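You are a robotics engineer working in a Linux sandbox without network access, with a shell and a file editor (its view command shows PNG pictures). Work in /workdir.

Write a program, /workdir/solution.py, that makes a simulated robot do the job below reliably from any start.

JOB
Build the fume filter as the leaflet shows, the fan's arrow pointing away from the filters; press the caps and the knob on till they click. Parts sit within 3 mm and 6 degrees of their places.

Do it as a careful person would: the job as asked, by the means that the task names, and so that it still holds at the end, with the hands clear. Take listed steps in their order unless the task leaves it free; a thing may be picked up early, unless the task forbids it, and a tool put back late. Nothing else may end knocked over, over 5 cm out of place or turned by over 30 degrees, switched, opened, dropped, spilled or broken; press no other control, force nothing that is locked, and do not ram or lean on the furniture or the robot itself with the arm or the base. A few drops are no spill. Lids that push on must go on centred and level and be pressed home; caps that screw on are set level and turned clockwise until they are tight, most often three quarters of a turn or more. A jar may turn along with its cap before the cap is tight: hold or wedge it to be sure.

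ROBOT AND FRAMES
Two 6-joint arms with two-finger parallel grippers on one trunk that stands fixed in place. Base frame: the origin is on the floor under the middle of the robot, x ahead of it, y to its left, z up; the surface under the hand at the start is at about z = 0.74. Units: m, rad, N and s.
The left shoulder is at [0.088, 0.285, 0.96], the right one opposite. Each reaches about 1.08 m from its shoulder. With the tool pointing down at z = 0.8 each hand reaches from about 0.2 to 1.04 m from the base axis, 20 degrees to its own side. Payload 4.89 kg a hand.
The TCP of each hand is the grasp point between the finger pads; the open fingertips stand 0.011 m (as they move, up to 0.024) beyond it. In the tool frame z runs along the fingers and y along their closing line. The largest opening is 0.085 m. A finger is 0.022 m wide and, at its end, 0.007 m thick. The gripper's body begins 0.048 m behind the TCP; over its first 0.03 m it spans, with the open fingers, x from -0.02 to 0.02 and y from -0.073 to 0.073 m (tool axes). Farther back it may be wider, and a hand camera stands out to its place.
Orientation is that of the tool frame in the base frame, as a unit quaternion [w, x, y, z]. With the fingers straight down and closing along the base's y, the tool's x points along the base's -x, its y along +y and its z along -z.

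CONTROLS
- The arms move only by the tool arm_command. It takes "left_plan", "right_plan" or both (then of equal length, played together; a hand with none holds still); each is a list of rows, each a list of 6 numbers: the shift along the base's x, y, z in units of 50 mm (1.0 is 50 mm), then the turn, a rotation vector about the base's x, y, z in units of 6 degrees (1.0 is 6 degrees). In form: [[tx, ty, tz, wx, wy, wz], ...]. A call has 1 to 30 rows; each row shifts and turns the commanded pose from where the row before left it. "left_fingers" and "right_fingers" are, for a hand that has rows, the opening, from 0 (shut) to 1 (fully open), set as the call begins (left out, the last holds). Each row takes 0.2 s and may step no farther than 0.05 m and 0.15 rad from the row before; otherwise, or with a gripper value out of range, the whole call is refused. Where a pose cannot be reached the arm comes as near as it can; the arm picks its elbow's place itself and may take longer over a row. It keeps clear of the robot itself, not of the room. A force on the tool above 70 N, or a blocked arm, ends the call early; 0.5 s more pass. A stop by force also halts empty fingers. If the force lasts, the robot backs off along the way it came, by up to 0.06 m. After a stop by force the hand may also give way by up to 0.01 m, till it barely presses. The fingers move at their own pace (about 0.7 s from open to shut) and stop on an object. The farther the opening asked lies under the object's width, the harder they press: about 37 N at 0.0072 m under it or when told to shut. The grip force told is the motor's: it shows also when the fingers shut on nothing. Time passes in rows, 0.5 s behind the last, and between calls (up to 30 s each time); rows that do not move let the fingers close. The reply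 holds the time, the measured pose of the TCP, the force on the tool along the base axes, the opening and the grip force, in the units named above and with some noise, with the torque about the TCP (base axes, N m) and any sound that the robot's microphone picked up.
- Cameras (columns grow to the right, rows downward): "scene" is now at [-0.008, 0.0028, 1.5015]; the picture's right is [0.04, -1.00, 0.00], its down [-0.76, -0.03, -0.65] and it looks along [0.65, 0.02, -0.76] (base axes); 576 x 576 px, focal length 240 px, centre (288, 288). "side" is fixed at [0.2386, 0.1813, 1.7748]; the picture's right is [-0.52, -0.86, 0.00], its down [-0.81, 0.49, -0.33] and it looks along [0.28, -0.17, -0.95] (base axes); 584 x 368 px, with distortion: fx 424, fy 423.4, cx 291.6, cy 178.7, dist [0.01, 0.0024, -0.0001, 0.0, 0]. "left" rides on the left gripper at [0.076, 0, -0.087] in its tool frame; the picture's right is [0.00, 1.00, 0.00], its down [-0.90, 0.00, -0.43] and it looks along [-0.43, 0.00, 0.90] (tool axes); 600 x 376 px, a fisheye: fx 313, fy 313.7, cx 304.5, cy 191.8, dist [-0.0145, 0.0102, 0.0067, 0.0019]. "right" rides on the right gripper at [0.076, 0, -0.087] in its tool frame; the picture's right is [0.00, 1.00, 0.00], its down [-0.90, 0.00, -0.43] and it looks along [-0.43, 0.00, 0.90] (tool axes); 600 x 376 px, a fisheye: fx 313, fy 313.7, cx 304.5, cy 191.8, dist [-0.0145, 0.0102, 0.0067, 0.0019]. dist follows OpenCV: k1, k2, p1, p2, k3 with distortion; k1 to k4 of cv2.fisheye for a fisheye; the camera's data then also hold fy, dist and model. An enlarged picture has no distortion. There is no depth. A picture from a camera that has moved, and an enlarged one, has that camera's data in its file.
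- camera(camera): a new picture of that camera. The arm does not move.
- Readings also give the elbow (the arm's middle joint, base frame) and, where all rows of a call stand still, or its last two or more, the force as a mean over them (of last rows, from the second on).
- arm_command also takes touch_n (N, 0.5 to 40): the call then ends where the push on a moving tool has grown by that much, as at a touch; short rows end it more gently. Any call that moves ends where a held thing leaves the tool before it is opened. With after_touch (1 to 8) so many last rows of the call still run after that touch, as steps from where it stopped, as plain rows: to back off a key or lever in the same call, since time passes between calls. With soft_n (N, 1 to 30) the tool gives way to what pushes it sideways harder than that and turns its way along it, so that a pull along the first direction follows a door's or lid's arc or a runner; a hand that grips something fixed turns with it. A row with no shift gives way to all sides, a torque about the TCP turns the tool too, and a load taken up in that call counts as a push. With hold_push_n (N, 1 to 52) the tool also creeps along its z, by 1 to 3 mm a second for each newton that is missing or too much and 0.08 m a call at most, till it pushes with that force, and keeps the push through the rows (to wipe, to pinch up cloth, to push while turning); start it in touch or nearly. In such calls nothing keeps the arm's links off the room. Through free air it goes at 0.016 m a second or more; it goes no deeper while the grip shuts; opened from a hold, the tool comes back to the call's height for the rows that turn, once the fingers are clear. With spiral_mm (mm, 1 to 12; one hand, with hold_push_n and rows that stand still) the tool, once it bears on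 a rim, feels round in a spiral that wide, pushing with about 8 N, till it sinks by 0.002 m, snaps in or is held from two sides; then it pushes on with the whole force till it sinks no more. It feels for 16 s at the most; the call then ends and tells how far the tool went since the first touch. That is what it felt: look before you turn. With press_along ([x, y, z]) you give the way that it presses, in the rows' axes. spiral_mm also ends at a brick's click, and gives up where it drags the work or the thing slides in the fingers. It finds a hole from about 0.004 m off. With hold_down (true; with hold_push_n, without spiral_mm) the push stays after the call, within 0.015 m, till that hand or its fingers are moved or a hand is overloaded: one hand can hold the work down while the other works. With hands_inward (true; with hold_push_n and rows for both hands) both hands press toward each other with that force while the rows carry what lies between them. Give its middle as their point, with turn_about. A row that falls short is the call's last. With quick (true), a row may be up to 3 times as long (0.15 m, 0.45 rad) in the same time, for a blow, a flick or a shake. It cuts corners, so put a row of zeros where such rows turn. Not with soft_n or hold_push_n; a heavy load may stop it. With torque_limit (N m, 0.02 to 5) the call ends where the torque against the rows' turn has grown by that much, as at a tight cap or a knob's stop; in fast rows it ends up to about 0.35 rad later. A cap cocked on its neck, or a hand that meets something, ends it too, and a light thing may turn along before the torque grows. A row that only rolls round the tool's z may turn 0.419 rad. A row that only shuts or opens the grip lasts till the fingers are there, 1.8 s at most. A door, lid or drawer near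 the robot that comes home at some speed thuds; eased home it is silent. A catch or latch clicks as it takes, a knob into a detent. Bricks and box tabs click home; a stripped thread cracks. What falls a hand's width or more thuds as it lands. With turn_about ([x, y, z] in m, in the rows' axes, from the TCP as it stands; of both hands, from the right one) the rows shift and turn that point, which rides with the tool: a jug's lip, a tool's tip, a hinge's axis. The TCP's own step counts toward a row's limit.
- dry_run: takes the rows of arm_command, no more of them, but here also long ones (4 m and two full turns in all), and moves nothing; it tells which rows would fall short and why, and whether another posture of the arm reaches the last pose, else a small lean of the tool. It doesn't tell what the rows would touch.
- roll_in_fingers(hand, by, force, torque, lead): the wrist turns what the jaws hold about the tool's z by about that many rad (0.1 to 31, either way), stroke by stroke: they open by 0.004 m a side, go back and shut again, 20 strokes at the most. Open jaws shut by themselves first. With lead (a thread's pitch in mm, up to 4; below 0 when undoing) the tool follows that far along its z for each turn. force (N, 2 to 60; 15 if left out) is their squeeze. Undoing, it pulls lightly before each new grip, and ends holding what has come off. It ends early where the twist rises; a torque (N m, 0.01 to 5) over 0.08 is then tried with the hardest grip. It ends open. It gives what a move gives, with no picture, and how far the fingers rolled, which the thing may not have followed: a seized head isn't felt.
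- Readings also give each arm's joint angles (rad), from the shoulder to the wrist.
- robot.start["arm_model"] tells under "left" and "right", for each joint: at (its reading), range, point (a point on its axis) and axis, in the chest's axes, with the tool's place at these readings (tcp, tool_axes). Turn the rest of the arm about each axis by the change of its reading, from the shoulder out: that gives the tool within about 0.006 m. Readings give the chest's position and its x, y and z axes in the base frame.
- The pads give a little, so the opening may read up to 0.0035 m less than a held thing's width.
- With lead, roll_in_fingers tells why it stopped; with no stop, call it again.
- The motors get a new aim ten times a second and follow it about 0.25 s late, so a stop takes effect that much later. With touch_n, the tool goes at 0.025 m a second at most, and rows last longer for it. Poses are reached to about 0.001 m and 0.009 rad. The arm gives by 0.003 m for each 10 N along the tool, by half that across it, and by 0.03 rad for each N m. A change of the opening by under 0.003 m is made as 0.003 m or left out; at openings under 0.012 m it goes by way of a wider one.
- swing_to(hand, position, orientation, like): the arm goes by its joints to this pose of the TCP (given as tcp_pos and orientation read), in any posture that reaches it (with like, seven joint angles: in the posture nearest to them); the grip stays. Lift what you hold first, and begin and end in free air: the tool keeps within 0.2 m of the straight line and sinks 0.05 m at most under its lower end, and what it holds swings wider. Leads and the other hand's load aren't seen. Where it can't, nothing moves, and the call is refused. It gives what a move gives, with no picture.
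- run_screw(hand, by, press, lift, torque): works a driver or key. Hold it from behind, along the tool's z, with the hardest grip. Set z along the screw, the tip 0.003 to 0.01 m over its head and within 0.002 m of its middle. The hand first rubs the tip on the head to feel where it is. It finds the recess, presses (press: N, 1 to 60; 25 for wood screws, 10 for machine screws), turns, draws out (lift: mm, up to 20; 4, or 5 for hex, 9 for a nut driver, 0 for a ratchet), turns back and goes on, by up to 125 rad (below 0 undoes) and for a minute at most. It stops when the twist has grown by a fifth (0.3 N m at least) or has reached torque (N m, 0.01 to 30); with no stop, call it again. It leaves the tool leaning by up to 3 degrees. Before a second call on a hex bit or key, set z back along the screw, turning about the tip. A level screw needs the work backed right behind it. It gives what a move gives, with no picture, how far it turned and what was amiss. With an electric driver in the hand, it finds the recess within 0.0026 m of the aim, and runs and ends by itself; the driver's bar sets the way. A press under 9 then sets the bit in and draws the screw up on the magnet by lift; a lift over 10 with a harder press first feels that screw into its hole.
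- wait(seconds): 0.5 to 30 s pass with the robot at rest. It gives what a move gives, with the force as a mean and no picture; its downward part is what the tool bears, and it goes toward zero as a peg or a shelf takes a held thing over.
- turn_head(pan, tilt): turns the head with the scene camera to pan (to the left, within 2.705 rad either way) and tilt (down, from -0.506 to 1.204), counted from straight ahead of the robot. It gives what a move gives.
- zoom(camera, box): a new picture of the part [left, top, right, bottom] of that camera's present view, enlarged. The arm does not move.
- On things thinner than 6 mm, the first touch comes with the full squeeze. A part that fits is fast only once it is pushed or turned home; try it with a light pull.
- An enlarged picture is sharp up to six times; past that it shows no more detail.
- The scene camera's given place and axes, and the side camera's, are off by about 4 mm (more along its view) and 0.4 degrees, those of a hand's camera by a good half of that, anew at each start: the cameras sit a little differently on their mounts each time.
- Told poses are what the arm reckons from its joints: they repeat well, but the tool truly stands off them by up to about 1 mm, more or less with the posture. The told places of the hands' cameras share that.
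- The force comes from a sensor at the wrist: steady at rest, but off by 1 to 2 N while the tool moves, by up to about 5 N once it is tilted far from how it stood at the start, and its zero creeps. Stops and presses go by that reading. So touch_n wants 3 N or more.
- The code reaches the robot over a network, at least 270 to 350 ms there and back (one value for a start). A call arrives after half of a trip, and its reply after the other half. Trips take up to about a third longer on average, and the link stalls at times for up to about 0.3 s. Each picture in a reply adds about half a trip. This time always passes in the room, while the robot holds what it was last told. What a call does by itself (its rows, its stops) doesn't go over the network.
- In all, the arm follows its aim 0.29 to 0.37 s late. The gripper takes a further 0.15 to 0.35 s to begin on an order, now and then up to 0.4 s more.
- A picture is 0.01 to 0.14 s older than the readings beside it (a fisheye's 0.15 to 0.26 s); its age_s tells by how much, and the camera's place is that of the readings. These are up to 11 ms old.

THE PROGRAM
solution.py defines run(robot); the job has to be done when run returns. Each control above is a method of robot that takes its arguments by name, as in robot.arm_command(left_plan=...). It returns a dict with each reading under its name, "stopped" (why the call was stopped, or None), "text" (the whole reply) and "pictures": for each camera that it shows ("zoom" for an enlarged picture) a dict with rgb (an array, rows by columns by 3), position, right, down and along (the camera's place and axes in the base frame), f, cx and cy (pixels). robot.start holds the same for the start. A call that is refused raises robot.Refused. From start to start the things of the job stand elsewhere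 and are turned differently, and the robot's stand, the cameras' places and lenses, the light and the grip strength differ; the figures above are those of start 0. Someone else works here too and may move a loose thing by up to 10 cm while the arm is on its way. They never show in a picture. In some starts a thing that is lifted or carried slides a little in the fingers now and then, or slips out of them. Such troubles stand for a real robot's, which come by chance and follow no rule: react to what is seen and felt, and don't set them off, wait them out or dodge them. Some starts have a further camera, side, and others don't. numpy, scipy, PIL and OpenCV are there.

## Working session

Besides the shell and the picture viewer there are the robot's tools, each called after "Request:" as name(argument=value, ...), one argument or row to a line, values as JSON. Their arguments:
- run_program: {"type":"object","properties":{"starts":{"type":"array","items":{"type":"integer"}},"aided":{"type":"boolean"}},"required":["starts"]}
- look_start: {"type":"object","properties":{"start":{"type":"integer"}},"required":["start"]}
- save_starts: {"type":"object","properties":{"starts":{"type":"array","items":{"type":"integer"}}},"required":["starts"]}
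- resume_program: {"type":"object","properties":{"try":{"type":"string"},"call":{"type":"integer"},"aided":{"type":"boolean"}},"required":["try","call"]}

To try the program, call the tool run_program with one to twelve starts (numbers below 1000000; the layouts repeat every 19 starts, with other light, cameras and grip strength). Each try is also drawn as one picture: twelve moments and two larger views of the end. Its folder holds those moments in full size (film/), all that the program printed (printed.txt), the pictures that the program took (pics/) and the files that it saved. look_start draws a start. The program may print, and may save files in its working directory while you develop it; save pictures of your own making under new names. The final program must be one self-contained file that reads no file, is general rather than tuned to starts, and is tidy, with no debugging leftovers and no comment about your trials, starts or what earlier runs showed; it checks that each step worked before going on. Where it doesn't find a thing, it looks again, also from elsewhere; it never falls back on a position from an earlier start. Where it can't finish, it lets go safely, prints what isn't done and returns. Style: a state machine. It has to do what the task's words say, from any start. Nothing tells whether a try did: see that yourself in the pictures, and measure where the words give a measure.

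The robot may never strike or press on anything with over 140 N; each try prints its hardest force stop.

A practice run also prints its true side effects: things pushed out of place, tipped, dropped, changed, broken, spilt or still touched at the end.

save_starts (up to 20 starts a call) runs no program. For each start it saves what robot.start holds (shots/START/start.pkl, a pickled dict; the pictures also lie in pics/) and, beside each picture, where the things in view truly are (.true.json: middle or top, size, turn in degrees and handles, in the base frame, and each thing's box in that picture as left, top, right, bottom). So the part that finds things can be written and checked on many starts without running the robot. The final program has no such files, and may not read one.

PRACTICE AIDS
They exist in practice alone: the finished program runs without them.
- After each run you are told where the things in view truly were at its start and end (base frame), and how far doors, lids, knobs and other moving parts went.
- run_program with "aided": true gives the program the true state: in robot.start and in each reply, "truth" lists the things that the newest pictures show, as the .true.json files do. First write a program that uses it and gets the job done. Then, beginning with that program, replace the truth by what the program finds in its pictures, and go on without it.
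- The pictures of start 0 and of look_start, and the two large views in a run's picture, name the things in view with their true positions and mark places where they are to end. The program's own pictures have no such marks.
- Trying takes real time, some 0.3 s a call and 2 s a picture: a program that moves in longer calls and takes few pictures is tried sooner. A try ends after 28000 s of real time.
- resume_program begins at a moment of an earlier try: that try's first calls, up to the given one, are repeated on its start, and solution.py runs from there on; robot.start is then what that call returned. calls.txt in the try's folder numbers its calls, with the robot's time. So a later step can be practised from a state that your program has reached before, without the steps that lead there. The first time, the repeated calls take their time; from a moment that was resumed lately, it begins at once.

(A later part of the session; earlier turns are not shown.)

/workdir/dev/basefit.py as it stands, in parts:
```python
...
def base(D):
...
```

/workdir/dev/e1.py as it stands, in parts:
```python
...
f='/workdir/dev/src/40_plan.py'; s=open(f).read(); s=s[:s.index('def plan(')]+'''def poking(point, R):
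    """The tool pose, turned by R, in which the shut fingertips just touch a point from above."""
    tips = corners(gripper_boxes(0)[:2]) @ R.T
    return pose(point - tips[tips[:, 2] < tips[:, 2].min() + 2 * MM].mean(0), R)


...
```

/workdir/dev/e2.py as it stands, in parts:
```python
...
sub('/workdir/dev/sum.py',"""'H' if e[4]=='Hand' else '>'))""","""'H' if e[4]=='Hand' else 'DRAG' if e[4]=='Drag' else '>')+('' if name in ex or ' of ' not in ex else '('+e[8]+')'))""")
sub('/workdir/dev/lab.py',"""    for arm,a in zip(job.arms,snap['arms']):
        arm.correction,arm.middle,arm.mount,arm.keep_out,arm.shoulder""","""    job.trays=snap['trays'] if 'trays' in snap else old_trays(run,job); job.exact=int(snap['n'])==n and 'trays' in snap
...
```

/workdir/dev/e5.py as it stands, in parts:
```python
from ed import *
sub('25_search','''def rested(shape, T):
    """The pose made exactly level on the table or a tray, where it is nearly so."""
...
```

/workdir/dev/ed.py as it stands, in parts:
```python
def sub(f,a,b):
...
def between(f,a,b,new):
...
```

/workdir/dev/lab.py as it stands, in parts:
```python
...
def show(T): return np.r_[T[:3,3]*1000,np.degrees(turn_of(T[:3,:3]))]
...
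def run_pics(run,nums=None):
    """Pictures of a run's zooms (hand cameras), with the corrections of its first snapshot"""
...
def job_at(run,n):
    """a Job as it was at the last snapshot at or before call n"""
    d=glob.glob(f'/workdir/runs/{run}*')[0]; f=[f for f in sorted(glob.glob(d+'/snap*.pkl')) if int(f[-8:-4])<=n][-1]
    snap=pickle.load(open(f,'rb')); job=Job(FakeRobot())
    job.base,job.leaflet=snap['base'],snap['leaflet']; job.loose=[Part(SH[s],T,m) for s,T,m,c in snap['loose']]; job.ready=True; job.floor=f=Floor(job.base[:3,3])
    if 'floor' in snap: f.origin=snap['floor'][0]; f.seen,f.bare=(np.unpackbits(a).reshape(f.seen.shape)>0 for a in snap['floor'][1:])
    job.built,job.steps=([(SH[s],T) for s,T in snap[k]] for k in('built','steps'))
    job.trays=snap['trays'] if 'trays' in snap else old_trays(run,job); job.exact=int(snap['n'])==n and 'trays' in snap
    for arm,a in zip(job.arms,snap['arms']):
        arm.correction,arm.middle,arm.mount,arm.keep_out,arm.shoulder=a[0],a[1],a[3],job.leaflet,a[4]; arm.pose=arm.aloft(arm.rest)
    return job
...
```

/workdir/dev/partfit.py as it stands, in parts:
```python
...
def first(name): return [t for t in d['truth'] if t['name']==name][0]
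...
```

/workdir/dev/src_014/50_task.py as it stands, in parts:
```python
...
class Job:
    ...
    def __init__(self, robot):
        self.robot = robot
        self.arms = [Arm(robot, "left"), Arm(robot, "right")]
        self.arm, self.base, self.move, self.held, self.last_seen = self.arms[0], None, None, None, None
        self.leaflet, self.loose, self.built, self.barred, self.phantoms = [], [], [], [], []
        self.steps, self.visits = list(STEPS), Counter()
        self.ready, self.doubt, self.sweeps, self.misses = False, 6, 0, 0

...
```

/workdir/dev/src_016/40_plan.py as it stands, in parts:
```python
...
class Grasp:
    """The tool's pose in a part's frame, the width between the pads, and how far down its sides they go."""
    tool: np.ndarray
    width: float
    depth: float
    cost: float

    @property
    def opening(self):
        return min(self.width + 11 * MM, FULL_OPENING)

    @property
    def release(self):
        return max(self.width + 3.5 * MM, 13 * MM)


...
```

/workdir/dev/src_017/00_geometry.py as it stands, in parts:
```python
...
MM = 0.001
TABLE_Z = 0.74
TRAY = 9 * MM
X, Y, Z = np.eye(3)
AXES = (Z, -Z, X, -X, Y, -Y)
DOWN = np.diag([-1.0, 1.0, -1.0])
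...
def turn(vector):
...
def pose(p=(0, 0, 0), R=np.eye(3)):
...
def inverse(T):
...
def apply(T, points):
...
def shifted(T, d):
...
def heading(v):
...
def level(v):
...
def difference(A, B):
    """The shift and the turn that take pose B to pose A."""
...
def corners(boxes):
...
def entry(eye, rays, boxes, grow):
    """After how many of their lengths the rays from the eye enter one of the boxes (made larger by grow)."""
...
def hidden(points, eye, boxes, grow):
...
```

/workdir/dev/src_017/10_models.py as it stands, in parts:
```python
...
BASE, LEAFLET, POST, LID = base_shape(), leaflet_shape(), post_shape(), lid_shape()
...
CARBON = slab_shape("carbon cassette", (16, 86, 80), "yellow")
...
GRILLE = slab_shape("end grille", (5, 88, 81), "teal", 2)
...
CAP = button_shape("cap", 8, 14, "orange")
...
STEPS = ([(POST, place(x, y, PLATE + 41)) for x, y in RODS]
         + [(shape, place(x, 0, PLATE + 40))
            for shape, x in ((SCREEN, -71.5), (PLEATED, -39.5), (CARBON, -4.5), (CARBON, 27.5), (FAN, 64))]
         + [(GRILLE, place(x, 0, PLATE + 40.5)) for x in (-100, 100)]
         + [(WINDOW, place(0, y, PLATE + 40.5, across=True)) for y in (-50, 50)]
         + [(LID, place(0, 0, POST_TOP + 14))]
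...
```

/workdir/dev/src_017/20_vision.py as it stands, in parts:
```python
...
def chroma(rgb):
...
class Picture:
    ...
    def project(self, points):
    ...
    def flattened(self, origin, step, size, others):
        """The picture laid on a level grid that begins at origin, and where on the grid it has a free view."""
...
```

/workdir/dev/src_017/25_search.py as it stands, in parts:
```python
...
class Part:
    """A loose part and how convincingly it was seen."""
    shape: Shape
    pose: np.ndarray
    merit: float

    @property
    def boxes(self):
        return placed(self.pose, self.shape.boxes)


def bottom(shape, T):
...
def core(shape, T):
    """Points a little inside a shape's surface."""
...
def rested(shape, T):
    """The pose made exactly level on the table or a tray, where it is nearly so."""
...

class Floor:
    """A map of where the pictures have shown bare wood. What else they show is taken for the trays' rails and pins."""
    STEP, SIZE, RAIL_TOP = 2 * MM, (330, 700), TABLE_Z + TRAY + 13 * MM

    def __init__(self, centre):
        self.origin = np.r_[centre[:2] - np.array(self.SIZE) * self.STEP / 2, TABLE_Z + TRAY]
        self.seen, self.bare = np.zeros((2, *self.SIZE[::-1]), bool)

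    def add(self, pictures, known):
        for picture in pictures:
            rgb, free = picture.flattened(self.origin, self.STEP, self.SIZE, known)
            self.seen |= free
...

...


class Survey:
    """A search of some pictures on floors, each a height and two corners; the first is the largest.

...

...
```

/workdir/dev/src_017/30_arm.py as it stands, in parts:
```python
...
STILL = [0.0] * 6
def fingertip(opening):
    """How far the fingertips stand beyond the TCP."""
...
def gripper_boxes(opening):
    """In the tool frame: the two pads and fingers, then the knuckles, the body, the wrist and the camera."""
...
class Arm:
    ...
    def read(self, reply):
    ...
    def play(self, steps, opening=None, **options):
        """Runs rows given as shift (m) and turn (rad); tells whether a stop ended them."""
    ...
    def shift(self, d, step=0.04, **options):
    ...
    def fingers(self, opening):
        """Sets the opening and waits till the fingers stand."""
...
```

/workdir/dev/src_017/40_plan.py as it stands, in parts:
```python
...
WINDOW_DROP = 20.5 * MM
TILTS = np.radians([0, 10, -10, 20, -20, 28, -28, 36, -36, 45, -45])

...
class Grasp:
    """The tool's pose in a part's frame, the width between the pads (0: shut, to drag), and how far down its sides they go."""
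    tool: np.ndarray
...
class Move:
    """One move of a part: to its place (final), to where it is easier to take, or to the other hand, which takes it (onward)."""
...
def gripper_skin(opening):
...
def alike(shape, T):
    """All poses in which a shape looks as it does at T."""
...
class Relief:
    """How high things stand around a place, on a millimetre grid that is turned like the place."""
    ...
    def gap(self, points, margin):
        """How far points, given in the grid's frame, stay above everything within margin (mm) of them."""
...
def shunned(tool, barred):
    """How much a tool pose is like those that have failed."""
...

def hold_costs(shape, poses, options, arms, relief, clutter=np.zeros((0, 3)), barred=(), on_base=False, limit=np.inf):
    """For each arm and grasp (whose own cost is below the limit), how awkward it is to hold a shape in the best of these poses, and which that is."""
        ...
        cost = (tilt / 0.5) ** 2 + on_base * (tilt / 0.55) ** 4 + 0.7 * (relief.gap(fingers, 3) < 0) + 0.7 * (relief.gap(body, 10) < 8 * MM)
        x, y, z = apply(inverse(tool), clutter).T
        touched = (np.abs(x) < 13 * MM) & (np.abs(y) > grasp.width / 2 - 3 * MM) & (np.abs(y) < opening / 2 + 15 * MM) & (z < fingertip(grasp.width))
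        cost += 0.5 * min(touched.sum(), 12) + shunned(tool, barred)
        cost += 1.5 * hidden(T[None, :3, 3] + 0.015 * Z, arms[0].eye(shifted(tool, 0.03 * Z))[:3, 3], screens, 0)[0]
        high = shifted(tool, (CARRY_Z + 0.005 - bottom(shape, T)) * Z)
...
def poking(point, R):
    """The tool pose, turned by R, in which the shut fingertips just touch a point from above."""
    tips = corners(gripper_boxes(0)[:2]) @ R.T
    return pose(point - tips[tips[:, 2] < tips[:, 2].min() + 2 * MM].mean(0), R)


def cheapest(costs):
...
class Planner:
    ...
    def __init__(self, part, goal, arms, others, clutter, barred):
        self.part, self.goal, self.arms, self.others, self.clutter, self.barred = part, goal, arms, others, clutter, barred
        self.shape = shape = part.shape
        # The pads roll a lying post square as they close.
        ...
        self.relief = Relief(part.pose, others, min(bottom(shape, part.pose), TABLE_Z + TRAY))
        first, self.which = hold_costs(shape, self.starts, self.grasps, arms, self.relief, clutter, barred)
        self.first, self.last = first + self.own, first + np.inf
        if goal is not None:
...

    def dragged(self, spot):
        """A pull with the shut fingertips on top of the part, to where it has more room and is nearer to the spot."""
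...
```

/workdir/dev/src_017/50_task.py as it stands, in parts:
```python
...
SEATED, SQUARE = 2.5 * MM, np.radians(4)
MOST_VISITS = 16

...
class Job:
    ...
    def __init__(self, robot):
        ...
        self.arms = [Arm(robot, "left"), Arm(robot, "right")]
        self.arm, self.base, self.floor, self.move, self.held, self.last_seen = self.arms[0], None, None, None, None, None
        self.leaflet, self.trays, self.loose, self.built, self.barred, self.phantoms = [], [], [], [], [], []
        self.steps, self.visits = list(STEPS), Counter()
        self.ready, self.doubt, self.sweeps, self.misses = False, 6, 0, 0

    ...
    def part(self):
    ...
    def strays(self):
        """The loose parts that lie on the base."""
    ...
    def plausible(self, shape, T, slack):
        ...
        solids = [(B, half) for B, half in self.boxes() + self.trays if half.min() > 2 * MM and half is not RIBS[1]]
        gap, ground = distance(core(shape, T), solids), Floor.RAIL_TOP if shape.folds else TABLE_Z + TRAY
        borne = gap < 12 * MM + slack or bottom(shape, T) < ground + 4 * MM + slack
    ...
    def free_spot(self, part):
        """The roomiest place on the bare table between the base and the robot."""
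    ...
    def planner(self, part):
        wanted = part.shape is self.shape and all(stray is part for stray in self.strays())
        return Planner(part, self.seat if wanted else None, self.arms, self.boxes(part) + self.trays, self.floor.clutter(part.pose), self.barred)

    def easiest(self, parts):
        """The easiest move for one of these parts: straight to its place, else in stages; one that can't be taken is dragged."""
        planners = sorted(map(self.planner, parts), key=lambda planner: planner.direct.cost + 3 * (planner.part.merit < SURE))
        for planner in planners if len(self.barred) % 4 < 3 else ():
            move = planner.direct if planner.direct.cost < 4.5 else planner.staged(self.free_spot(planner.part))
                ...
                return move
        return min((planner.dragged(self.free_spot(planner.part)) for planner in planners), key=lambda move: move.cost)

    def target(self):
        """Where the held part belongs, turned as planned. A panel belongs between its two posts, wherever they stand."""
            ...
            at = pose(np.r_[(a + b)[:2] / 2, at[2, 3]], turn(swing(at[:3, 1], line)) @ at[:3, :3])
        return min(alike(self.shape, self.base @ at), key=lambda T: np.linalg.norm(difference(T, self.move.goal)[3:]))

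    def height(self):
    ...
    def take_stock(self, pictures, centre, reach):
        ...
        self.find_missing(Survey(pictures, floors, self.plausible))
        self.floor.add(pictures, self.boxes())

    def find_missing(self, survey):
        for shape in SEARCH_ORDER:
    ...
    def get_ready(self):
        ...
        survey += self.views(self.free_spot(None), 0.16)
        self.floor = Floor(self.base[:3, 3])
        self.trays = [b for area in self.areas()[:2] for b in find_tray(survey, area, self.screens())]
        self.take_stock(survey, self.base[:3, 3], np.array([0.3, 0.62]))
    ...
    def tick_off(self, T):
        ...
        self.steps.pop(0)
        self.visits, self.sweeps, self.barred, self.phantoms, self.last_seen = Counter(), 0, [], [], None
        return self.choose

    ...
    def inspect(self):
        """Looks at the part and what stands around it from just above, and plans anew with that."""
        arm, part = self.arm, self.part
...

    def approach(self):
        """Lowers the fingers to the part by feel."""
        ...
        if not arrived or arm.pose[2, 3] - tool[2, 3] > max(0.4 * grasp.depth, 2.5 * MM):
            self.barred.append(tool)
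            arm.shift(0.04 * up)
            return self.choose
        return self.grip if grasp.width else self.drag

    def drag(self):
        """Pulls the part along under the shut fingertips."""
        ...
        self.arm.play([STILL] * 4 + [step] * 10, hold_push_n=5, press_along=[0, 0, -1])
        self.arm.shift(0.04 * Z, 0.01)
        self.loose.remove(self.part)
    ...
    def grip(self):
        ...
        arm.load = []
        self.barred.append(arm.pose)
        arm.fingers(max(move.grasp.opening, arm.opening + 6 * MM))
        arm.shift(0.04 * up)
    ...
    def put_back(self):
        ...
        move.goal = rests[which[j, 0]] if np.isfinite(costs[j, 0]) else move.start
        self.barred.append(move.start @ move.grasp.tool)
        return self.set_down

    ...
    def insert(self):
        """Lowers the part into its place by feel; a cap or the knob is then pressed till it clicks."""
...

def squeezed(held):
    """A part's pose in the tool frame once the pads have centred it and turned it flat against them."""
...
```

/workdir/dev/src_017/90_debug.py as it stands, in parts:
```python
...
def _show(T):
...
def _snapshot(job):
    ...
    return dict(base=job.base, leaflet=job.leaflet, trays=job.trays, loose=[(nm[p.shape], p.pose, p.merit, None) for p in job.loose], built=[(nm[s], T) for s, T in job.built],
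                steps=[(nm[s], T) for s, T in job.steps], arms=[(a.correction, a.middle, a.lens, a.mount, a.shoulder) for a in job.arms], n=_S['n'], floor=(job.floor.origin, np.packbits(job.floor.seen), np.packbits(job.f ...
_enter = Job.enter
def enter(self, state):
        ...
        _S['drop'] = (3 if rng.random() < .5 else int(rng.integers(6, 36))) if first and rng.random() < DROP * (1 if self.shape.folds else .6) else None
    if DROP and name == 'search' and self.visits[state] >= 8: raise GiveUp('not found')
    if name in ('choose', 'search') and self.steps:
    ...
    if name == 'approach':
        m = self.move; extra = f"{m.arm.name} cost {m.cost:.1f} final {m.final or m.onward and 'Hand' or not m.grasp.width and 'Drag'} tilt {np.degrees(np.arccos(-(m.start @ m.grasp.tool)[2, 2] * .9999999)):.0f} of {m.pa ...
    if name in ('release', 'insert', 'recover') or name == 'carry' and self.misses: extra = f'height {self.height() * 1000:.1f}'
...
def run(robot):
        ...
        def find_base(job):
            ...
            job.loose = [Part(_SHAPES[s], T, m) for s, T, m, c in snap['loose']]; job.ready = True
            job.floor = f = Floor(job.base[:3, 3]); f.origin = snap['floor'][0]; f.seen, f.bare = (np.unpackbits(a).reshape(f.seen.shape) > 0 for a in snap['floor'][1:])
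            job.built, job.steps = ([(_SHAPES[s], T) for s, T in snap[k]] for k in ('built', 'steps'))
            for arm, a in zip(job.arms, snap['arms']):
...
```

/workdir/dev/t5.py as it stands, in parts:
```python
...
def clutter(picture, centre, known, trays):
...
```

View /workdir/pics/m.png

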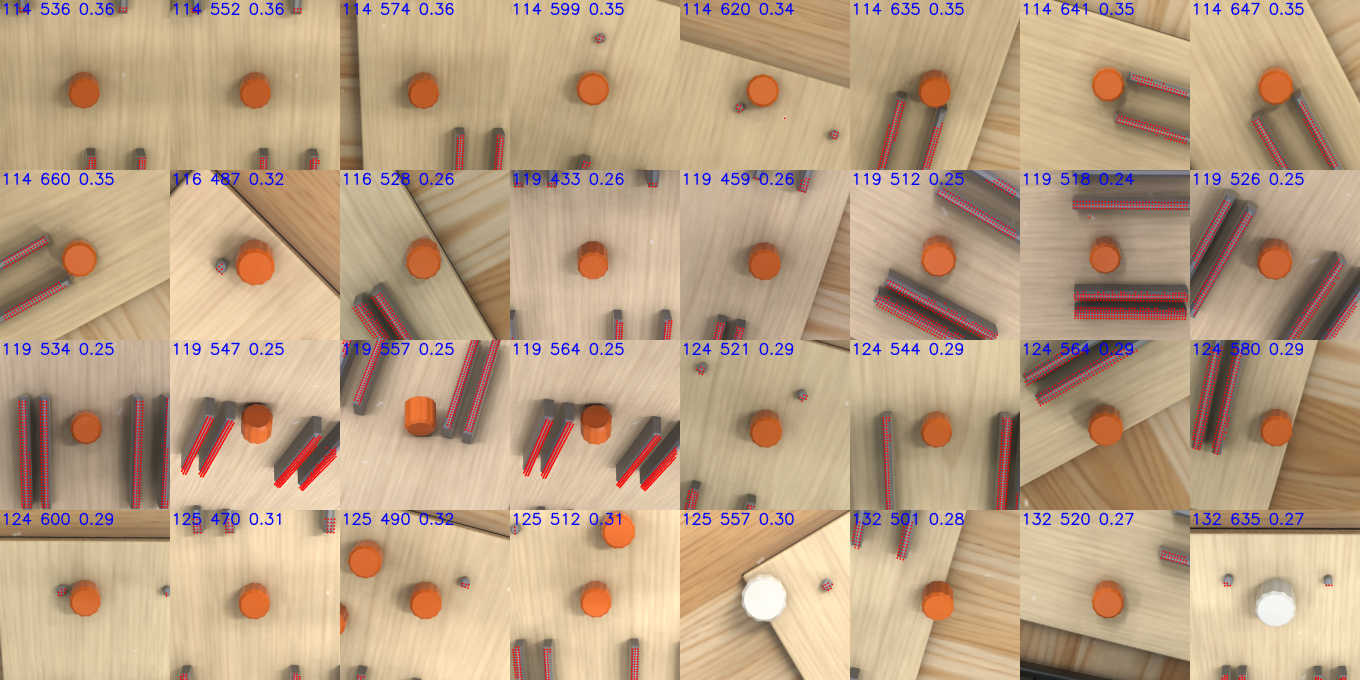

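```bash
cd /workdir && cat dev/ed.py; sed -n 93,145p dev/src/00_geometry.py; sed -n 1,12p dev/src/00_geometry.py; sed -n 1,62p dev/src/90_debug.py
```

```text
def sub(f,a,b):
    f='/workdir/dev/src/'+f.replace('.py','')+'.py' if '/' not in f else f
    s=open(f).read(); assert s.count(a)==1,(f,a,s.count(a)); open(f,'w').write(s.replace(a,b))
def between(f,a,b,new):
    f='/workdir/dev/src/'+f.replace('.py','')+'.py' if '/' not in f else f
    s=open(f).read(); assert s.count(a)==1,(f,a,s.count(a)); i=s.index(a); j=s.index(b,i+1) if b else len(s); open(f,'w').write(s[:i]+new+s[j:])
def box(x0, x1, y0, y1, z0, z1):
    """A box from its limits in mm, as (pose, half sizes)."""
    low, high = np.array([x0, y0, z0]) * MM, np.array([x1, y1, z1]) * MM
    return pose((low + high) / 2), np.abs(high - low) / 2


def placed(T, boxes):
    return [(T @ B, half) for B, half in boxes]


def corners(boxes):
    signs = np.array(list(itertools.product((-1, 1), repeat=3)))
    return np.vstack([apply(B, signs * half) for B, half in boxes])


def skin(boxes, step):
    """Points spread over the surfaces of the boxes."""
    points = []
    for B, half in boxes:
        grid = np.stack(np.meshgrid(*[np.linspace(-h, h, int(2 * h / step) + 2) for h in half]), -1).reshape(-1, 3)
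        points.append(apply(B, grid[(np.abs(grid) > half - 1e-6).any(1)]))
    return np.vstack(points)


def distance(points, boxes, far=0.03):
    """The least distance from the points to the boxes (below 0 inside), up to far."""
    low, high = points.min(0), points.max(0)
    for B, half in boxes:
        extent = np.abs(B[:3, :3]) @ half + far
        if (B[:3, 3] + extent > low).all() and (B[:3, 3] - extent < high).all():
            q = np.abs((points - B[:3, 3]) @ B[:3, :3]) - half
            far = min(far, (np.linalg.norm(np.maximum(q, 0), axis=1) + np.minimum(q.max(1), 0)).min())
    return far


def entry(eye, rays, boxes, grow):
    """After how many of their lengths the rays from the eye enter one of the boxes (made larger by grow)."""
    first = np.full(len(rays), np.inf)
    for B, half in boxes:
        origin = (eye - B[:3, 3]) @ B[:3, :3]
        if (np.abs(origin) < half + grow).all():
            continue
        local = rays @ B[:3, :3] + 1e-12
        a, b = (-half - grow - origin) / local, (half + grow - origin) / local
        enter, leave = np.minimum(a, b).max(1), np.maximum(a, b).min(1)
        first = np.where((enter < leave) & (leave > 0), np.minimum(first, enter), first)
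    return first


def hidden(points, eye, boxes, grow):
    return entry(eye, points - eye, boxes, grow) < 1


"""Builds the fume filter: finds each part with the cameras, carries it to the base and checks that it sits."""
import functools
import itertools
from collections import Counter
from dataclasses import dataclass

import cv2
import numpy as np
from scipy.ndimage import gaussian_filter1d
from scipy.spatial.transform import Rotation

MM = 0.001


# ======== development hooks (not part of the final program)
import pickle, time, traceback, os
np.set_printoptions(precision=2, suppress=True, linewidth=200, sign=' ')
STOPLEN = 400
_LOG = open('log.txt', 'w')
_S = dict(t=0, n=0, pics=0, job=None, state='')
def log(*a):
    print(*a, file=_LOG, flush=True)
def _show(T):
    return np.r_[T[:3, 3] * 1000, np.degrees(turn_of(T[:3, :3]))]
def _d(A, B):
    d = difference(A, B); return np.r_[d[:3] * 1000, np.degrees(d[3:])]
class _Robot:
    def __init__(s, r): s.r = r; s.start = r.start; s.Refused = r.Refused
    def __getattr__(s, k):
        def call(**kw):
            _S['n'] += 1
            job = _S['job']
            if DROP and k == 'arm_command' and job and job.arm.load and _S.get('drop') is not None and job.arm.name + '_plan' in kw and _S['state'] in ('grip', 'carry', 'align', 'set_down', 'hand_over'):
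                key = job.arm.name + '_plan'; rows = kw[key]
                if len(rows) > _S['drop']:
                    n = _S['drop']; _S['drop'] = None; log('    INJECT', n)
                    if n: s.r.arm_command(**{key: rows[:n]}); _S['n'] += 1
                    s.r.arm_command(**{key: (rows[n:n + 3] + [STILL])[:3], job.arm.name + '_fingers': min((job.arm.opening + .012) / FULL_OPENING, 1)}); _S['n'] += 1
                    rep = s.r.arm_command(**{key: [STILL] * 4, job.arm.name + '_fingers': 0 if job.arm.opening < .05 else 1})
                    rep['stopped'] = 'it has left the tool'
                    return rep
                _S['drop'] -= len(rows)
            rep = getattr(s.r, k)(**kw)
            _S['t'] = rep.get('t', _S['t'])
            if k == 'zoom': _S['pics'] += 1
            if k == 'arm_command':
                h = 'left' if 'left_plan' in kw else 'right'
                extra = ' '.join(f'{a[-7:]}={np.round(b, 2)}' for a, b in kw.items() if 'plan' not in a)
                notes = [l for l in rep['text'].split('\n') if not l.startswith(('t:', 'left_', 'right_', 'chest', 'head', 'left joints allow', 'right joints allow', 'stopped', 'hardest press', 'stops so far'))]
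                hp = [l for l in rep['text'].split('\n') if l.startswith('hardest press')]
                if hp and hp != _S.get('hp'): _S['hp'] = hp; notes += hp
                log(f"    #{_S['n']} {_S['t']:.0f}s {h[0]} {len(kw[h + '_plan'])}r", extra or '', np.array(rep[h + '_tcp_pos']) * 1000, 'F', np.array(rep[h + '_ft_force']),
                    'o', round(rep[h + '_opening'] * 1000, 1), str(rep['stopped'] or '').replace('the force on the tool changed by as much as was asked', 'TOUCH').replace('the commanded pose now lies on', '')[:STOPLEN], ' '.join(notes)[:300])
            return rep
        return call
_fit = fit
def fit(shape, start, pictures, spread, others=(), axes=np.eye(3)):
    T, q = _fit(shape, start, pictures, spread, others, axes)
    if _S['state'] not in ('get_ready', 'search', 'find_base'):
        d = _d(T, start); log(f"    fit#{_S['n']} {shape.name} s={spread[0]} q={q:.2f}", np.r_[d[:3] @ axes, d[3:] @ axes])
        if DRAW and (spread[:2] not in ((4, 0.35), (1, 1)) or q > 0.8):
            pic = pictures[-1]; im = (255 * (pic.rgb[..., ::-1] / 255) ** .7).astype(np.uint8).copy()
            pts, al = outline(shape, T, pic, others)[:2]
            for p, r in zip(pic.project(pts - al * .6), pic.project(pts + al * .6)):
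                cv2.line(im, tuple((p * 16).astype(int).tolist()), tuple((r * 16).astype(int).tolist()), (255, 0, 255), 1, cv2.LINE_AA, 4)
            cv2.imwrite(f"fit{_S['n']:04d}_{shape.name.split()[-1]}{spread[0]}.jpg", im, [cv2.IMWRITE_JPEG_QUALITY, 85])
    return T, q
_settle = Arm.settle
def settle(self, goal, point, *a, **k):
    n = _S['n']; _settle(self, goal, point, *a, **k)
    log('    settled', _S['n'] - n, (apply(self.pose, point) - apply(goal, point)) * 1000, _d(self.pose, goal)[3:])
Arm.settle = settle
_stock = Job.take_stock
def take_stock(self, pictures, centre, reach):
```

```bash
cd /workdir && python3 - <<'E'
import sys; sys.path.insert(0,'dev')
from ed import *
between('25_search','class Floor:','class Survey:','''def find_clutter(picture, T, trays, others):
    """Points on top of the trays' rails and pins around a place: what looks grey near its top, and grey or dark at its foot."""
    step, count = 1.5 * MM, 130
    points = np.c_[(np.mgrid[:count, :count][::-1].reshape(2, -1).T - count / 2) * step + T[:2, 3], np.full(count ** 2, RAIL_TOP)]
    found = on_tray = hidden(points - 0.05 * Z, T[:3, 3] + 100 * Z, trays, -4 * MM).reshape(count, count)
    for below, dark in ((11.5 * MM, 0.72), (3.5 * MM, 0)):
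        rgb, free = picture.flattened(points[0] - below * Z, step, (count, count), others)
        warmth, free = sum(chroma(rgb)), free & on_tray
        if not free.any():
            return points[:0]
        found = found & free & ((warmth < np.median(warmth[free]) - 0.13) | (rgb[..., 0] < dark * np.median(rgb[free, 0])))
    return points[found.ravel()]


''')
sub('00_geometry','TRAY = 9 * MM\n','TRAY = 9 * MM\nRAIL_TOP = TABLE_Z + TRAY + 13 * MM\n')
sub('40_plan','''        x, y, z = apply(inverse(tool), clutter).T
        touched = (np.abs(x) < 13 * MM) & (np.abs(y) > grasp.width / 2 - 3 * MM) & (np.abs(y) < opening / 2 + 15 * MM) & (z < fingertip(grasp.width))
        cost += 0.5 * min(touched.sum(), 12) + shunned(tool, barred)
''','''        cost += grazing(tool, grasp, clutter) + shunned(tool, barred)
''')
sub('40_plan','def hold_costs(','''def grazing(tool, grasp, clutter):
    """How much the fingers would come down on or close to rails and pins."""
    x, y, z = apply(inverse(tool), clutter).T
    inside = np.minimum.reduce([11 * MM - np.abs(x), grasp.opening / 2 + 13 * MM - np.abs(y), np.abs(y) - grasp.width / 2, fingertip(grasp.width) - z])
    return min(np.clip(inside / MM + 4, 0, 5).sum() / 15, 5) + 2 * (inside > -0.5 * MM).any()


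def hold_costs(''')
sub('40_plan','''    """The tool's pose in a part's frame, the width between the pads (0: shut, to drag), and how far down its sides they go."""''',
'''    """The tool's pose in a part's frame, the width between the pads, and how far down its sides they go.

    With no width, the shut fingertips drag the part by its top or, with no depth either, push its side.
    """''')
sub('40_plan','''    tips = corners(gripper_boxes(0)[:2]) @ R.T
    return pose(point - tips[tips[:, 2] < tips[:, 2].min() + 2 * MM].mean(0), R)
''','''    tips = gripper_skin(0)[0] @ R.T
    return pose(point - tips[tips[:, 2] < tips[:, 2].min() + MM].mean(0), R)
''')
between('40_plan','    def dragged(self, spot):',None,'''    def ways_out(self, spot):
        """Short slides of the part, each with how much harder it makes the easiest way over the table to the spot; the best first."""
        T, step, middle = self.part.pose, 5, Relief.SIZE // 2
        rails = [(pose(point), np.full(3, MM / 2)) for point in self.clutter]
        limits = [(pose([x, spot[1], TABLE_Z]), np.array([0.1, 0.7, 0.1])) for x in (spot[0] - 0.17, FARTHEST + 0.1)]
        walls = np.clip((Relief(T, self.others + rails + limits).heights[0] - bottom(self.shape, T) - 2 * MM) / 0.02, 0, 1)
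        foot = Relief(T, self.part.boxes).heights[0][middle - 130:middle + 131, middle - 130:middle + 131] > TABLE_Z + MM
        toil = 1 + 2 * np.sqrt(cv2.filter2D(walls, -1, foot.astype(np.float32))[::step, ::step].clip(0))

        def cells(points):
            return tuple(((apply(self.relief.to_grid, points)[..., 1::-1] / MM + middle) / step).round().astype(int).clip(0, len(toil) - 1).T)

        to_go = np.full_like(toil, 1e9)
        to_go[cells(spot)] = 0
        for k in range(2 * len(toil)):
            to_go = np.minimum(to_go, toil + cv2.erode(to_go, cv2.getStructuringElement(k % 2, (3, 3))))
        found = []
        for angle, length in itertools.product(np.radians(np.arange(0, 360, 15)), (0.025, 0.05) if self.shape.folds else (0.025,)):
            way = length * turn(angle * Z) @ X
            spent = toil[cells(T[:3, 3] + np.outer(np.linspace(0.1, 1, 10), way))].mean() * length / MM / step
            gained = to_go[cells(T[:3, 3])] - to_go[cells(T[:3, 3] + way)]
            found.append((6 * (1 - min(gained / spent, 1)) + 0.025 / length, way))
        return sorted(found, key=lambda option: option[0])

    def strokes(self, way):
        """The fingertips' poses for dragging the part this way by its top, and for pushing it from behind."""
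        shape, T, ahead = self.shape, self.part.pose, level(way)
        turns = [turn((heading(way) + yaw) * Z) @ turn(tilt * Y) @ DOWN for yaw in np.arange(8) * np.pi / 4 for tilt in TILTS[[0, 3, 4, 7, 8]]]
        slope, points, drags, pushes = np.arccos(min(np.abs(T[2, :3]).max(), 1)), core(shape, T), [], []
        for axis in [0 * Z] + [axis for axis in AXES if np.linalg.norm(T[:2, :3] @ (axis * shape.half)) > 0.02]:
            point, off = apply(T, 0.55 * axis * shape.half), 0.7 * abs(np.cross(ahead, T[:3, :3] @ axis)[2])
            top = point + (1 - entry(point + Z, -Z[None], self.part.boxes, 0)[0] - 2 * MM) * Z
            drags += [Grasp(inverse(T) @ poking(top, R), 0, 0.03, off + 8 * slope + 3 * (not shape.folds)) for R in turns]
            lane = points[np.abs((points - point) @ np.cross(Z, ahead)) < 9 * MM]
            rear = lane[lane @ ahead < (lane @ ahead).min() + 5 * MM]
            behind = point + ((rear[0] - point) @ ahead - 0.021) * ahead
            behind[2] -= self.relief.gap(apply(self.relief.to_grid, behind + np.outer(np.linspace(0, 1, 9), way)), 10) - 2 * MM
            if behind[2] < rear[:, 2].max():
                pushes += [Grasp(inverse(T) @ poking(behind, R), 0, 0, 1 + 2 * off) for R in turns]
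        return drags, pushes

    def shoved(self, spot):
        """The best stroke of the shut fingers for sliding the part toward the spot."""
        shape, T, best = self.shape, self.part.pose, self.move(np.inf, 0, 0)
        around = Relief(T, self.others + self.part.boxes)
        for detour, way in self.ways_out(spot)[:24]:
            for options, relief in zip(self.strokes(way), (self.relief, around)) if detour + 1 < best.cost else ():
                costs = hold_costs(shape, [T], options, self.arms, relief, self.clutter, self.barred)[0] + [option.cost for option in options]
                for k in np.flatnonzero(detour + costs.min(0) < best.cost):
                    later = sum(hold_costs(shape, [shifted(T, share * way)], [options[k]], self.arms, self.relief, self.clutter)[0] for share in (0.5, 1))
                    cost, j = cheapest(detour + costs[:, k] + later[:, 0] / 4)
                    best = Move(cost, self.part, self.arms[j], options[k], T, shifted(T, way)) if cost < best.cost else best
        return best

''')
sub('40_plan','''TILTS = np''','''FARTHEST = 0.92
TILTS = np''')
sub('40_plan','''        self.part, self.goal, self.arms, self.others, self.clutter, self.barred = part, goal, arms, others, clutter, barred
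''','''        self.part, self.goal, self.arms, self.others, self.barred = part, goal, arms, others, barred
        self.clutter = clutter[np.linalg.norm(clutter - part.pose[:3, 3], axis=1) < 0.12]
''')
sub('40_plan','self.relief, clutter, barred)\n        self.first','self.relief, self.clutter, barred)\n        self.first')
T='50_task'
sub(T,'self.arm, self.base, self.floor, self.move, self.held, self.last_seen = self.arms[0], None, None, None, None, None','self.arm, self.base, self.move, self.held, self.last_seen = self.arms[0], None, None, None, None')
sub(T,'''self.steps, self.visits = list(STEPS), Counter()
        self.ready, self.doubt, self.sweeps, self.misses = False, 6, 0, 0''','''self.steps, self.visits, self.clutter = list(STEPS), Counter(), np.zeros((0, 3))
        self.ready, self.doubt, self.sweeps, self.fumbles, self.misses = False, 6, 0, 0, 0''')
sub(T,'Floor.RAIL_TOP','RAIL_TOP')
sub(T,'self.floor.clutter(part.pose)','self.clutter')
sub(T,"one that can't be taken is dragged","one that can't be taken is shoved")
sub(T,'if len(self.barred) % 4 < 3 else ()','if self.fumbles % 5 < 3 else ()')
sub(T,'planner.dragged(','planner.shoved(')
sub(T,'''        self.floor.add(pictures, self.boxes())

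''','''
''')
sub(T,'''        self.floor = Floor(self.base[:3, 3])
''','')
sub(T,'''        self.visits, self.sweeps, self.barred, self.phantoms, self.last_seen = Counter(), 0, [], [], None
''','''        self.visits, self.sweeps, self.fumbles, self.last_seen = Counter(), 0, 0, None
        self.barred, self.phantoms, self.clutter = [], [], self.clutter[:0]
''')
between(T,'''        self.floor.add(pictures, self.boxes())
''','    def approach','''        self.clutter = np.vstack([self.clutter, find_clutter(pictures[0], part.pose, self.trays, self.boxes())])
        move = self.easiest([part])
        if move.arm is not arm and part.inspector not in (None, arm):
            move = self.move
            move.start = closest(part.shape, part.pose, move.start)
        self.move, part.inspector = move, arm
        return self.approach if move.arm is arm and np.isfinite(move.cost) else self.choose

''')
sub(T,'''and plans anew with that."""''','''and plans anew. The hands change only once."""''')
sub(T,'''        return min(alike(self.shape, self.base @ at), key=lambda T: np.linalg.norm(difference(T, self.move.goal)[3:]))
''','''        return closest(self.shape, self.base @ at, self.move.goal)
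''')
sub(T,'''def squeezed(held):''','''def closest(shape, A, B):
    """Of the poses in which a shape looks as at A, the one that is turned most like B."""
    return min(alike(shape, A), key=lambda T: np.linalg.norm(difference(T, B)[3:]))


def squeezed(held):''')
sub(T,'''            self.barred.append(tool)
            arm.shift(0.04 * up)
            return self.choose
        return self.grip if grasp.width else self.drag
''','''            self.bar(tool)
            arm.shift(0.04 * up)
            return self.choose
        return self.grip if grasp.width else self.shove
''')
between(T,'    def drag(self):','        self.arm.shift(0.04 * Z, 0.01)','''    def shove(self):
        """Slides the part along under the shut fingertips or in front of them."""
        step = np.r_[difference(self.move.goal, self.move.start)[:3] / 12, 0, 0, 0]
        self.barred.append(self.arm.pose)
        self.fumbles = 0
        if self.move.grasp.depth:
            self.arm.play([STILL] * 4 + [step] * 12, hold_push_n=5, press_along=[0, 0, -1])
        else:
            self.arm.play([step] * 14, touch_n=6)
            self.arm.shift(-step[:3])
''')
sub(T,'''        self.barred.append(arm.pose)
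        arm.fingers(max''','''        self.bar(arm.pose)
        arm.fingers(max''')
sub(T,'''        self.barred.append(move.start @ move.grasp.tool)
''','''        self.barred.append(move.start @ move.grasp.tool)
''')
sub(T,'''    def target(self):''','''    def bar(self, tool):
        self.barred.append(tool)
        self.fumbles += 1

    def target(self):''')
sub(T,'MOST_VISITS = 16','MOST_VISITS = 30')
sub('25_search','''    """A loose part and how convincingly it was seen."""
    shape: Shape
    pose: np.ndarray
    merit: float
''','''    """A loose part, how convincingly it was seen, and the hand that last looked at it closely."""
    shape: Shape
    pose: np.ndarray
    merit: float
    inspector: object = None
''')
D='90_debug'
sub(D,", floor=(job.floor.origin, np.packbits(job.floor.seen), np.packbits(job.floor.bare)))",", clutter=job.clutter, barred=job.barred)")
between(D,"            job.floor = f = Floor","            job.built, job.steps","")
sub(D,"self.visits[state] >= 8","self.visits[state] >= 16")
sub(D,"not m.grasp.width and 'Drag'","not m.grasp.width and ('Drag' if m.grasp.depth else 'Push')")
sub(D,'''at {_show(m.start).round()}"''','''way {(m.goal[:2, 3] - m.start[:2, 3]).round(3).tolist()} at {_show(m.start).round()}"''')
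s=open('dev/lab.py').read()
s=s.replace("; job.floor=f=Floor(job.base[:3,3])","; job.clutter=snap.get('clutter',job.clutter); job.barred=snap.get('barred',[])")
s=s.replace("    if 'floor' in snap: f.origin=snap['floor'][0]; f.seen,f.bare=(np.unpackbits(a).reshape(f.seen.shape)>0 for a in snap['floor'][1:])\n","")
open('dev/lab.py','w').write(s)
E
grep -n "Drag\|drag\|DRAG" dev/sum.py | head; grep -n "floor" dev/reg.py
cat > dev/t6.py <<'E'
"""plan + ideal execution of shoves on stuck cases"""
from lab import *
import time
CASES=[('017_start115',345,GRILLE),('017_start130',301,CARBON),('017_start117',306,CARBON),('017_start117',321,CARBON),('017_start117',333,CARBON),('017_start131',148,POST),('017_start121',308,CARBON),('017_start119',510,CAP),('017_start114',633,CAP),('017_start119',545,CAP)]
def desc(m): 
    t=m.start@m.grasp.tool
    kind='final' if m.final else 'hand' if m.onward else 'stage' if m.grasp.width else 'drag' if m.grasp.depth else 'push'
    return f"{m.part.shape.name} {show(m.start)[:3].round()} {m.arm.name} {kind} {m.cost:.1f} tool {(t[:3,3]*1000).round()} z {t[:3,2].round(1)} y {t[:3,1].round(1)}"+(f" way {((m.goal-m.start)[:2,3]*1000).round()}" if not m.grasp.width and np.isfinite(m.cost) else '')
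for run,n,shape in [CASES[int(i)] for i in sys.argv[1:]]:
    job=job_at(run,n); print(run,n)
    if shape is CAP:
        P=run_pics(run,range(n,n+4))[0]; P=P[min(k for k in P if k>n)]
        parts=[min((p for p in job.loose if p.shape is CAP),key=lambda p:np.linalg.norm(P.project(p.pose[:3,3])-300))]
        job.clutter=find_clutter(P,parts[0].pose,job.trays,job.boxes())
    for k in range(7):
        t=time.time()
        if shape is not CAP: parts=job.strays() or [p for p in job.loose if p.shape is job.shape]
        m=job.easiest(parts); print('  ',desc(m),f'{time.time()-t:.0f}s',flush=True)
        if shape is CAP and k==0: print('   forced',desc(job.planner(parts[0]).shoved(job.free_spot(parts[0]))))
        if m.grasp.width or np.isinf(m.cost): break
        m.part.pose=m.goal
E
(dev/py dev/t6.py 0 1 2 7 8 > /tmp/a.txt 2>&1 &  dev/py dev/t6.py 3 4 5 9 6 > /tmp/b.txt 2>&1; wait; cat /tmp/a.txt /tmp/b.txt)
```

```text
15:                e=ex.split(); out.append(f"{e[0][0]}{e[6]}"+('' if e[4]=='True' else 'H' if e[4]=='Hand' else 'DRAG' if e[4]=='Drag' else '>')+('' if name in ex or ' of ' not in ex else '('+e[8]+')'))
017_start115 345
   end grille [679. 209. 752.] left push 4.0 tool [741. 192. 766.] z [-0. -0. -1.] y [-1.   0.3  0. ] way [-24.   6.] 3s
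   end grille [794. 483. 790.] left final 0.9 tool [794. 483. 832.] z [ 0.  0. -1.] y [ 0.  1. -0.] 2s
017_start130 301
   carbon cassette [749.  46. 783.] left drag 5.0 tool [749.  46. 814.] z [ 0. -0. -1.] y [-0.3  1.   0. ] way [-13.  48.] 9s
   carbon cassette [736.  94. 783.] left hand 9.7 tool [726. 126. 793.] z [ 0.5 -0.  -0.8] y [0.8 0.1 0.5] 5s
017_start117 306
   carbon cassette [846. -13. 785.] right drag 7.5 tool [846. -13. 817.] z [ 0. -0. -1.] y [-0.7  0.7  0. ] way [-25.   0.] 6s
   carbon cassette [821. -13. 785.] right drag 5.5 tool [821. -13. 817.] z [ 0. -0. -1.] y [-1.  0.  0.] way [-50.   0.] 6s
   carbon cassette [771. -13. 785.] right hand 10.1 tool [739. -21. 793.] z [ 0.3 -0.4 -0.9] y [-0.3  0.8 -0.5] 4s
017_start119 510
   cap [644. 199. 756.] left final 0.1 tool [644. 199. 776.] z [ 0.  0. -1.] y [1.  0.3 0. ] 1s
   forced cap [644. 199. 756.] left push 5.2 tool [664. 204. 777.] z [ 0.3  0.1 -0.9] y [-0.3  1.  -0. ] way [-24.  -6.]
017_start114 633
   cap [473. 435. 756.] left final 4.8 tool [473. 435. 776.] z [ 0.  0. -1.] y [0.3 1.  0. ] 1s
   forced cap [473. 435. 756.] left push 4.6 tool [478. 455. 777.] z [-0.2  0.3 -0.9] y [0.9 0.5 0. ] way [ -6. -24.]
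017_start117 321
   carbon cassette [846. -11. 768.] right drag 4.6 tool [846. -11. 798.] z [ 0. -0. -1.] y [-1.  0.  0.] way [-50.   0.] 5s
   carbon cassette [796. -11. 768.] right drag 1.7 tool [796. -11. 798.] z [ 0. -0. -1.] y [-1.  0.  0.] way [-50.   0.] 5s
   carbon cassette [746. -11. 768.] right hand 8.4 tool [716. -26. 777.] z [ 0.1  0.1 -1. ] y [-0.4  0.9  0. ] 5s
017_start117 333
Traceback (most recent call last):
  File "/workdir/dev/t6.py", line 18, in <module>
    m=job.easiest(parts); print('  ',desc(m),f'{time.time()-t:.0f}s',flush=True)
  File "/workdir/dev/src/50_task.py", line 106, in easiest
    return min((planner.shoved(self.free_spot(planner.part)) for planner in planners), key=lambda move: move.cost)
ValueError: min() iterable argument is empty
```

```bash
cd /workdir && python3 - <<'E'
s=open('dev/t6.py').read()
s=s.replace("job=job_at(run,n); print(run,n)","""job=job_at(run,n); print(run,n)
    if (run,n) in EXTRA: v=np.array(EXTRA[run,n],float); job.loose.append(Part(shape,rested(shape,pose(v[:3]*MM,turn(np.radians(v[3:])))),.8))""")
s=s.replace("def desc","EXTRA={('017_start117',333):[911, 9, 758, -71, -62, -53],('017_start131',148):[714, 200, 760, 51, 100, 108]}\ndef desc")
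s=s.replace("parts=job.strays() or [p for p in job.loose if p.shape is job.shape]","parts=job.strays() or [p for p in job.loose if p.shape is job.shape and (abs(p.pose[2,2])<.9 or abs(p.pose[2,3]-.789)>.003)]")
open('dev/t6.py','w').write(s)
E
cat > dev/t7.py <<'E'
from lab import *
job=job_at('017_start130',301); part=job.strays()[0]; pl=job.planner(part); T=part.pose
around=Relief(T,pl.others+part.boxes)
print(show(inverse(job.base)@T))
for detour,way in pl.ways_out(job.free_spot(part))[:8]:
    d,p=pl.strokes(way); r=[]
    for o,rel in((d,pl.relief),(p,around)):
        c=hold_costs(part.shape,[T],o,job.arms,rel)[0]+[x.cost for x in o] if o else np.full((2,1),np.inf)
        c2=hold_costs(part.shape,[shifted(T,way)],o,job.arms,pl.relief)[0] if o else c
        r.append((len(o),np.isfinite(c).any(0).sum(),c.min().round(1),np.isfinite(c+c2).any(0).sum()))
    print(round(detour,1),(way*1000).round(),r, [((T@x.tool)[:3,3]*1000).round().tolist() for x in p[::40]])
E
(dev/py dev/t7.py > /tmp/a.txt 2>&1; dev/py dev/t6.py 0 6 >> /tmp/a.txt 2>&1 &  dev/py dev/t6.py 4 5 9 > /tmp/b.txt 2>&1; wait; cat /tmp/a.txt /tmp/b.txt)
```

```text
[  51.76    3.84   42.98    3.53 -121.7    -4.06]
0.5 [50.  0.  0.] [(200, np.int64(128), np.float64(4.5), np.int64(44)), (0, np.int64(0), np.float64(inf), np.int64(0))] []
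0.5 [ 0. 50.  0.] [(200, np.int64(128), np.float64(4.5), np.int64(39)), (200, np.int64(0), np.float64(inf), np.int64(0))] [[749.0, -15.0, 785.0], [730.0, -16.0, 785.0], [767.0, -13.0, 785.0], [745.0, -15.0, 785.0], [752.0, -14.0, 785.0]]
0.5 [-13.  48.   0.] [(200, np.int64(118), np.float64(4.5), np.int64(90)), (200, np.int64(0), np.float64(inf), np.int64(0))] [[765.0, -15.0, 785.0], [746.0, -17.0, 785.0], [784.0, -13.0, 785.0], [768.0, -14.0, 785.0], [762.0, -15.0, 785.0]]
0.7 [48. 13.  0.] [(200, np.int64(118), np.float64(4.5), np.int64(38)), (0, np.int64(0), np.float64(inf), np.int64(0))] []
1.0 [ 0. 25.  0.] [(200, np.int64(128), np.float64(4.5), np.int64(72)), (200, np.int64(0), np.float64(inf), np.int64(0))] [[749.0, -15.0, 785.0], [730.0, -16.0, 785.0], [767.0, -13.0, 785.0], [745.0, -15.0, 785.0], [752.0, -14.0, 785.0]]
1.0 [-6. 24.  0.] [(200, np.int64(118), np.float64(4.5), np.int64(95)), (200, np.int64(0), np.float64(inf), np.int64(0))] [[765.0, -15.0, 785.0], [746.0, -17.0, 785.0], [784.0, -13.0, 785.0], [768.0, -14.0, 785.0], [762.0, -15.0, 785.0]]
1.2 [13. 48.  0.] [(200, np.int64(110), np.float64(4.5), np.int64(14)), (160, np.int64(0), np.float64(inf), np.int64(0))] [[732.0, -15.0, 785.0], [751.0, -14.0, 785.0], [722.0, -16.0, 785.0], [742.0, -14.0, 785.0]]
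1.3 [-25.  43.   0.] [(200, np.int64(110), np.float64(4.5), np.int64(59)), (120, np.int64(0), np.float64(inf), np.int64(0))] [[783.0, -13.0, 785.0], [764.0, -15.0, 785.0], [773.0, -14.0, 785.0]]
017_start115 345
   end grille [679. 209. 752.] left push 4.0 tool [741. 192. 766.] z [-0. -0. -1.] y [-1.   0.3  0. ] way [-24.   6.] 3s
   end grille [655. 215. 752.] left push 3.1 tool [716. 215. 766.] z [-0. -0. -1.] y [ 1. -0.  0.] way [-25.   0.] 3s
   end grille [630. 215. 752.] left drag 2.8 tool [606. 216. 777.] z [-0. -0. -1.] y [0.5 0.9 0. ] way [-48. -13.] 2s
   end grille [582. 203. 752.] left drag 2.3 tool [582. 203. 776.] z [-0. -0. -1.] y [-0.  1.  0.] way [-35. -35.] 3s
   end grille [546. 167. 752.] right hand 8.9 tool [515. 170. 762.] z [-0.  -0.2 -1. ] y [ 0.   1.  -0.2] 3s
017_start121 308
   carbon cassette [835. -54. 769.] right drag 1.3 tool [836. -76. 799.] z [-0. -0. -1.] y [0. 1. 0.] way [  0. -50.] 18s
   carbon cassette [ 835. -104.  769.] right drag 0.6 tool [ 835. -104.  799.] z [-0. -0. -1.] y [0. 1. 0.] way [  0. -50.] 17s
   carbon cassette [ 835. -154.  769.] right stage 3.8 tool [ 835. -154.  776.] z [-0.  0. -1.] y [-0.  1.  0.] 8s
017_start117 333
   carbon cassette [911.   9. 758.] left drag 7.4 tool [911.   8. 790.] z [ 0.2 -0.3 -0.9] y [-0.9 -0.5 -0. ] way [-22. -13.] 7s
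   carbon cassette [889.  -4. 758.] left drag 6.8 tool [867.  -7. 796.] z [ 0.1 -0.3 -0.9] y [-1.  -0.3 -0. ] way [-48. -13.] 6s
   carbon cassette [841. -16. 758.] right drag 6.1 tool [818. -19. 794.] z [-0. -0. -1.] y [-1.   0.3 -0. ] way [-48.  13.] 6s
   carbon cassette [793.  -3. 758.] right hand 10.6 tool [755.  -8. 780.] z [ 0.5  0.1 -0.9] y [-0.1  1.   0. ] 4s
017_start131 148
   post [714. 200. 760.] left push 8.6 tool [743. 196. 789.] z [-0. -0. -1.] y [0.5 0.9 0. ] way [-24.  -6.] 6s
   post [690. 194. 760.] left drag 6.8 tool [690. 194. 792.] z [-0. -0. -1.] y [-1.  0. -0.] way [-25.   0.] 2s
   post [665. 194. 760.] left drag 8.6 tool [665. 194. 792.] z [-0. -0. -1.] y [-1.  0. -0.] way [-50.   0.] 3s
   post [615. 194. 760.] left hand 8.5 tool [590. 168. 778.] z [ 0.1  0.1 -1. ] y [-0.7  0.7  0. ] 3s
017_start119 545
   cap [632. 192. 757.] left stage 12.3 tool [631. 195. 777.] z [ 0.  -0.1 -1. ] y [-0.9 -0.3 -0. ] 1s
   forced cap [632. 192. 757.] left push 4.9 tool [656. 199. 775.] z [-0. -0. -1.] y [1.  0.3 0. ] way [-24.  -6.]
```

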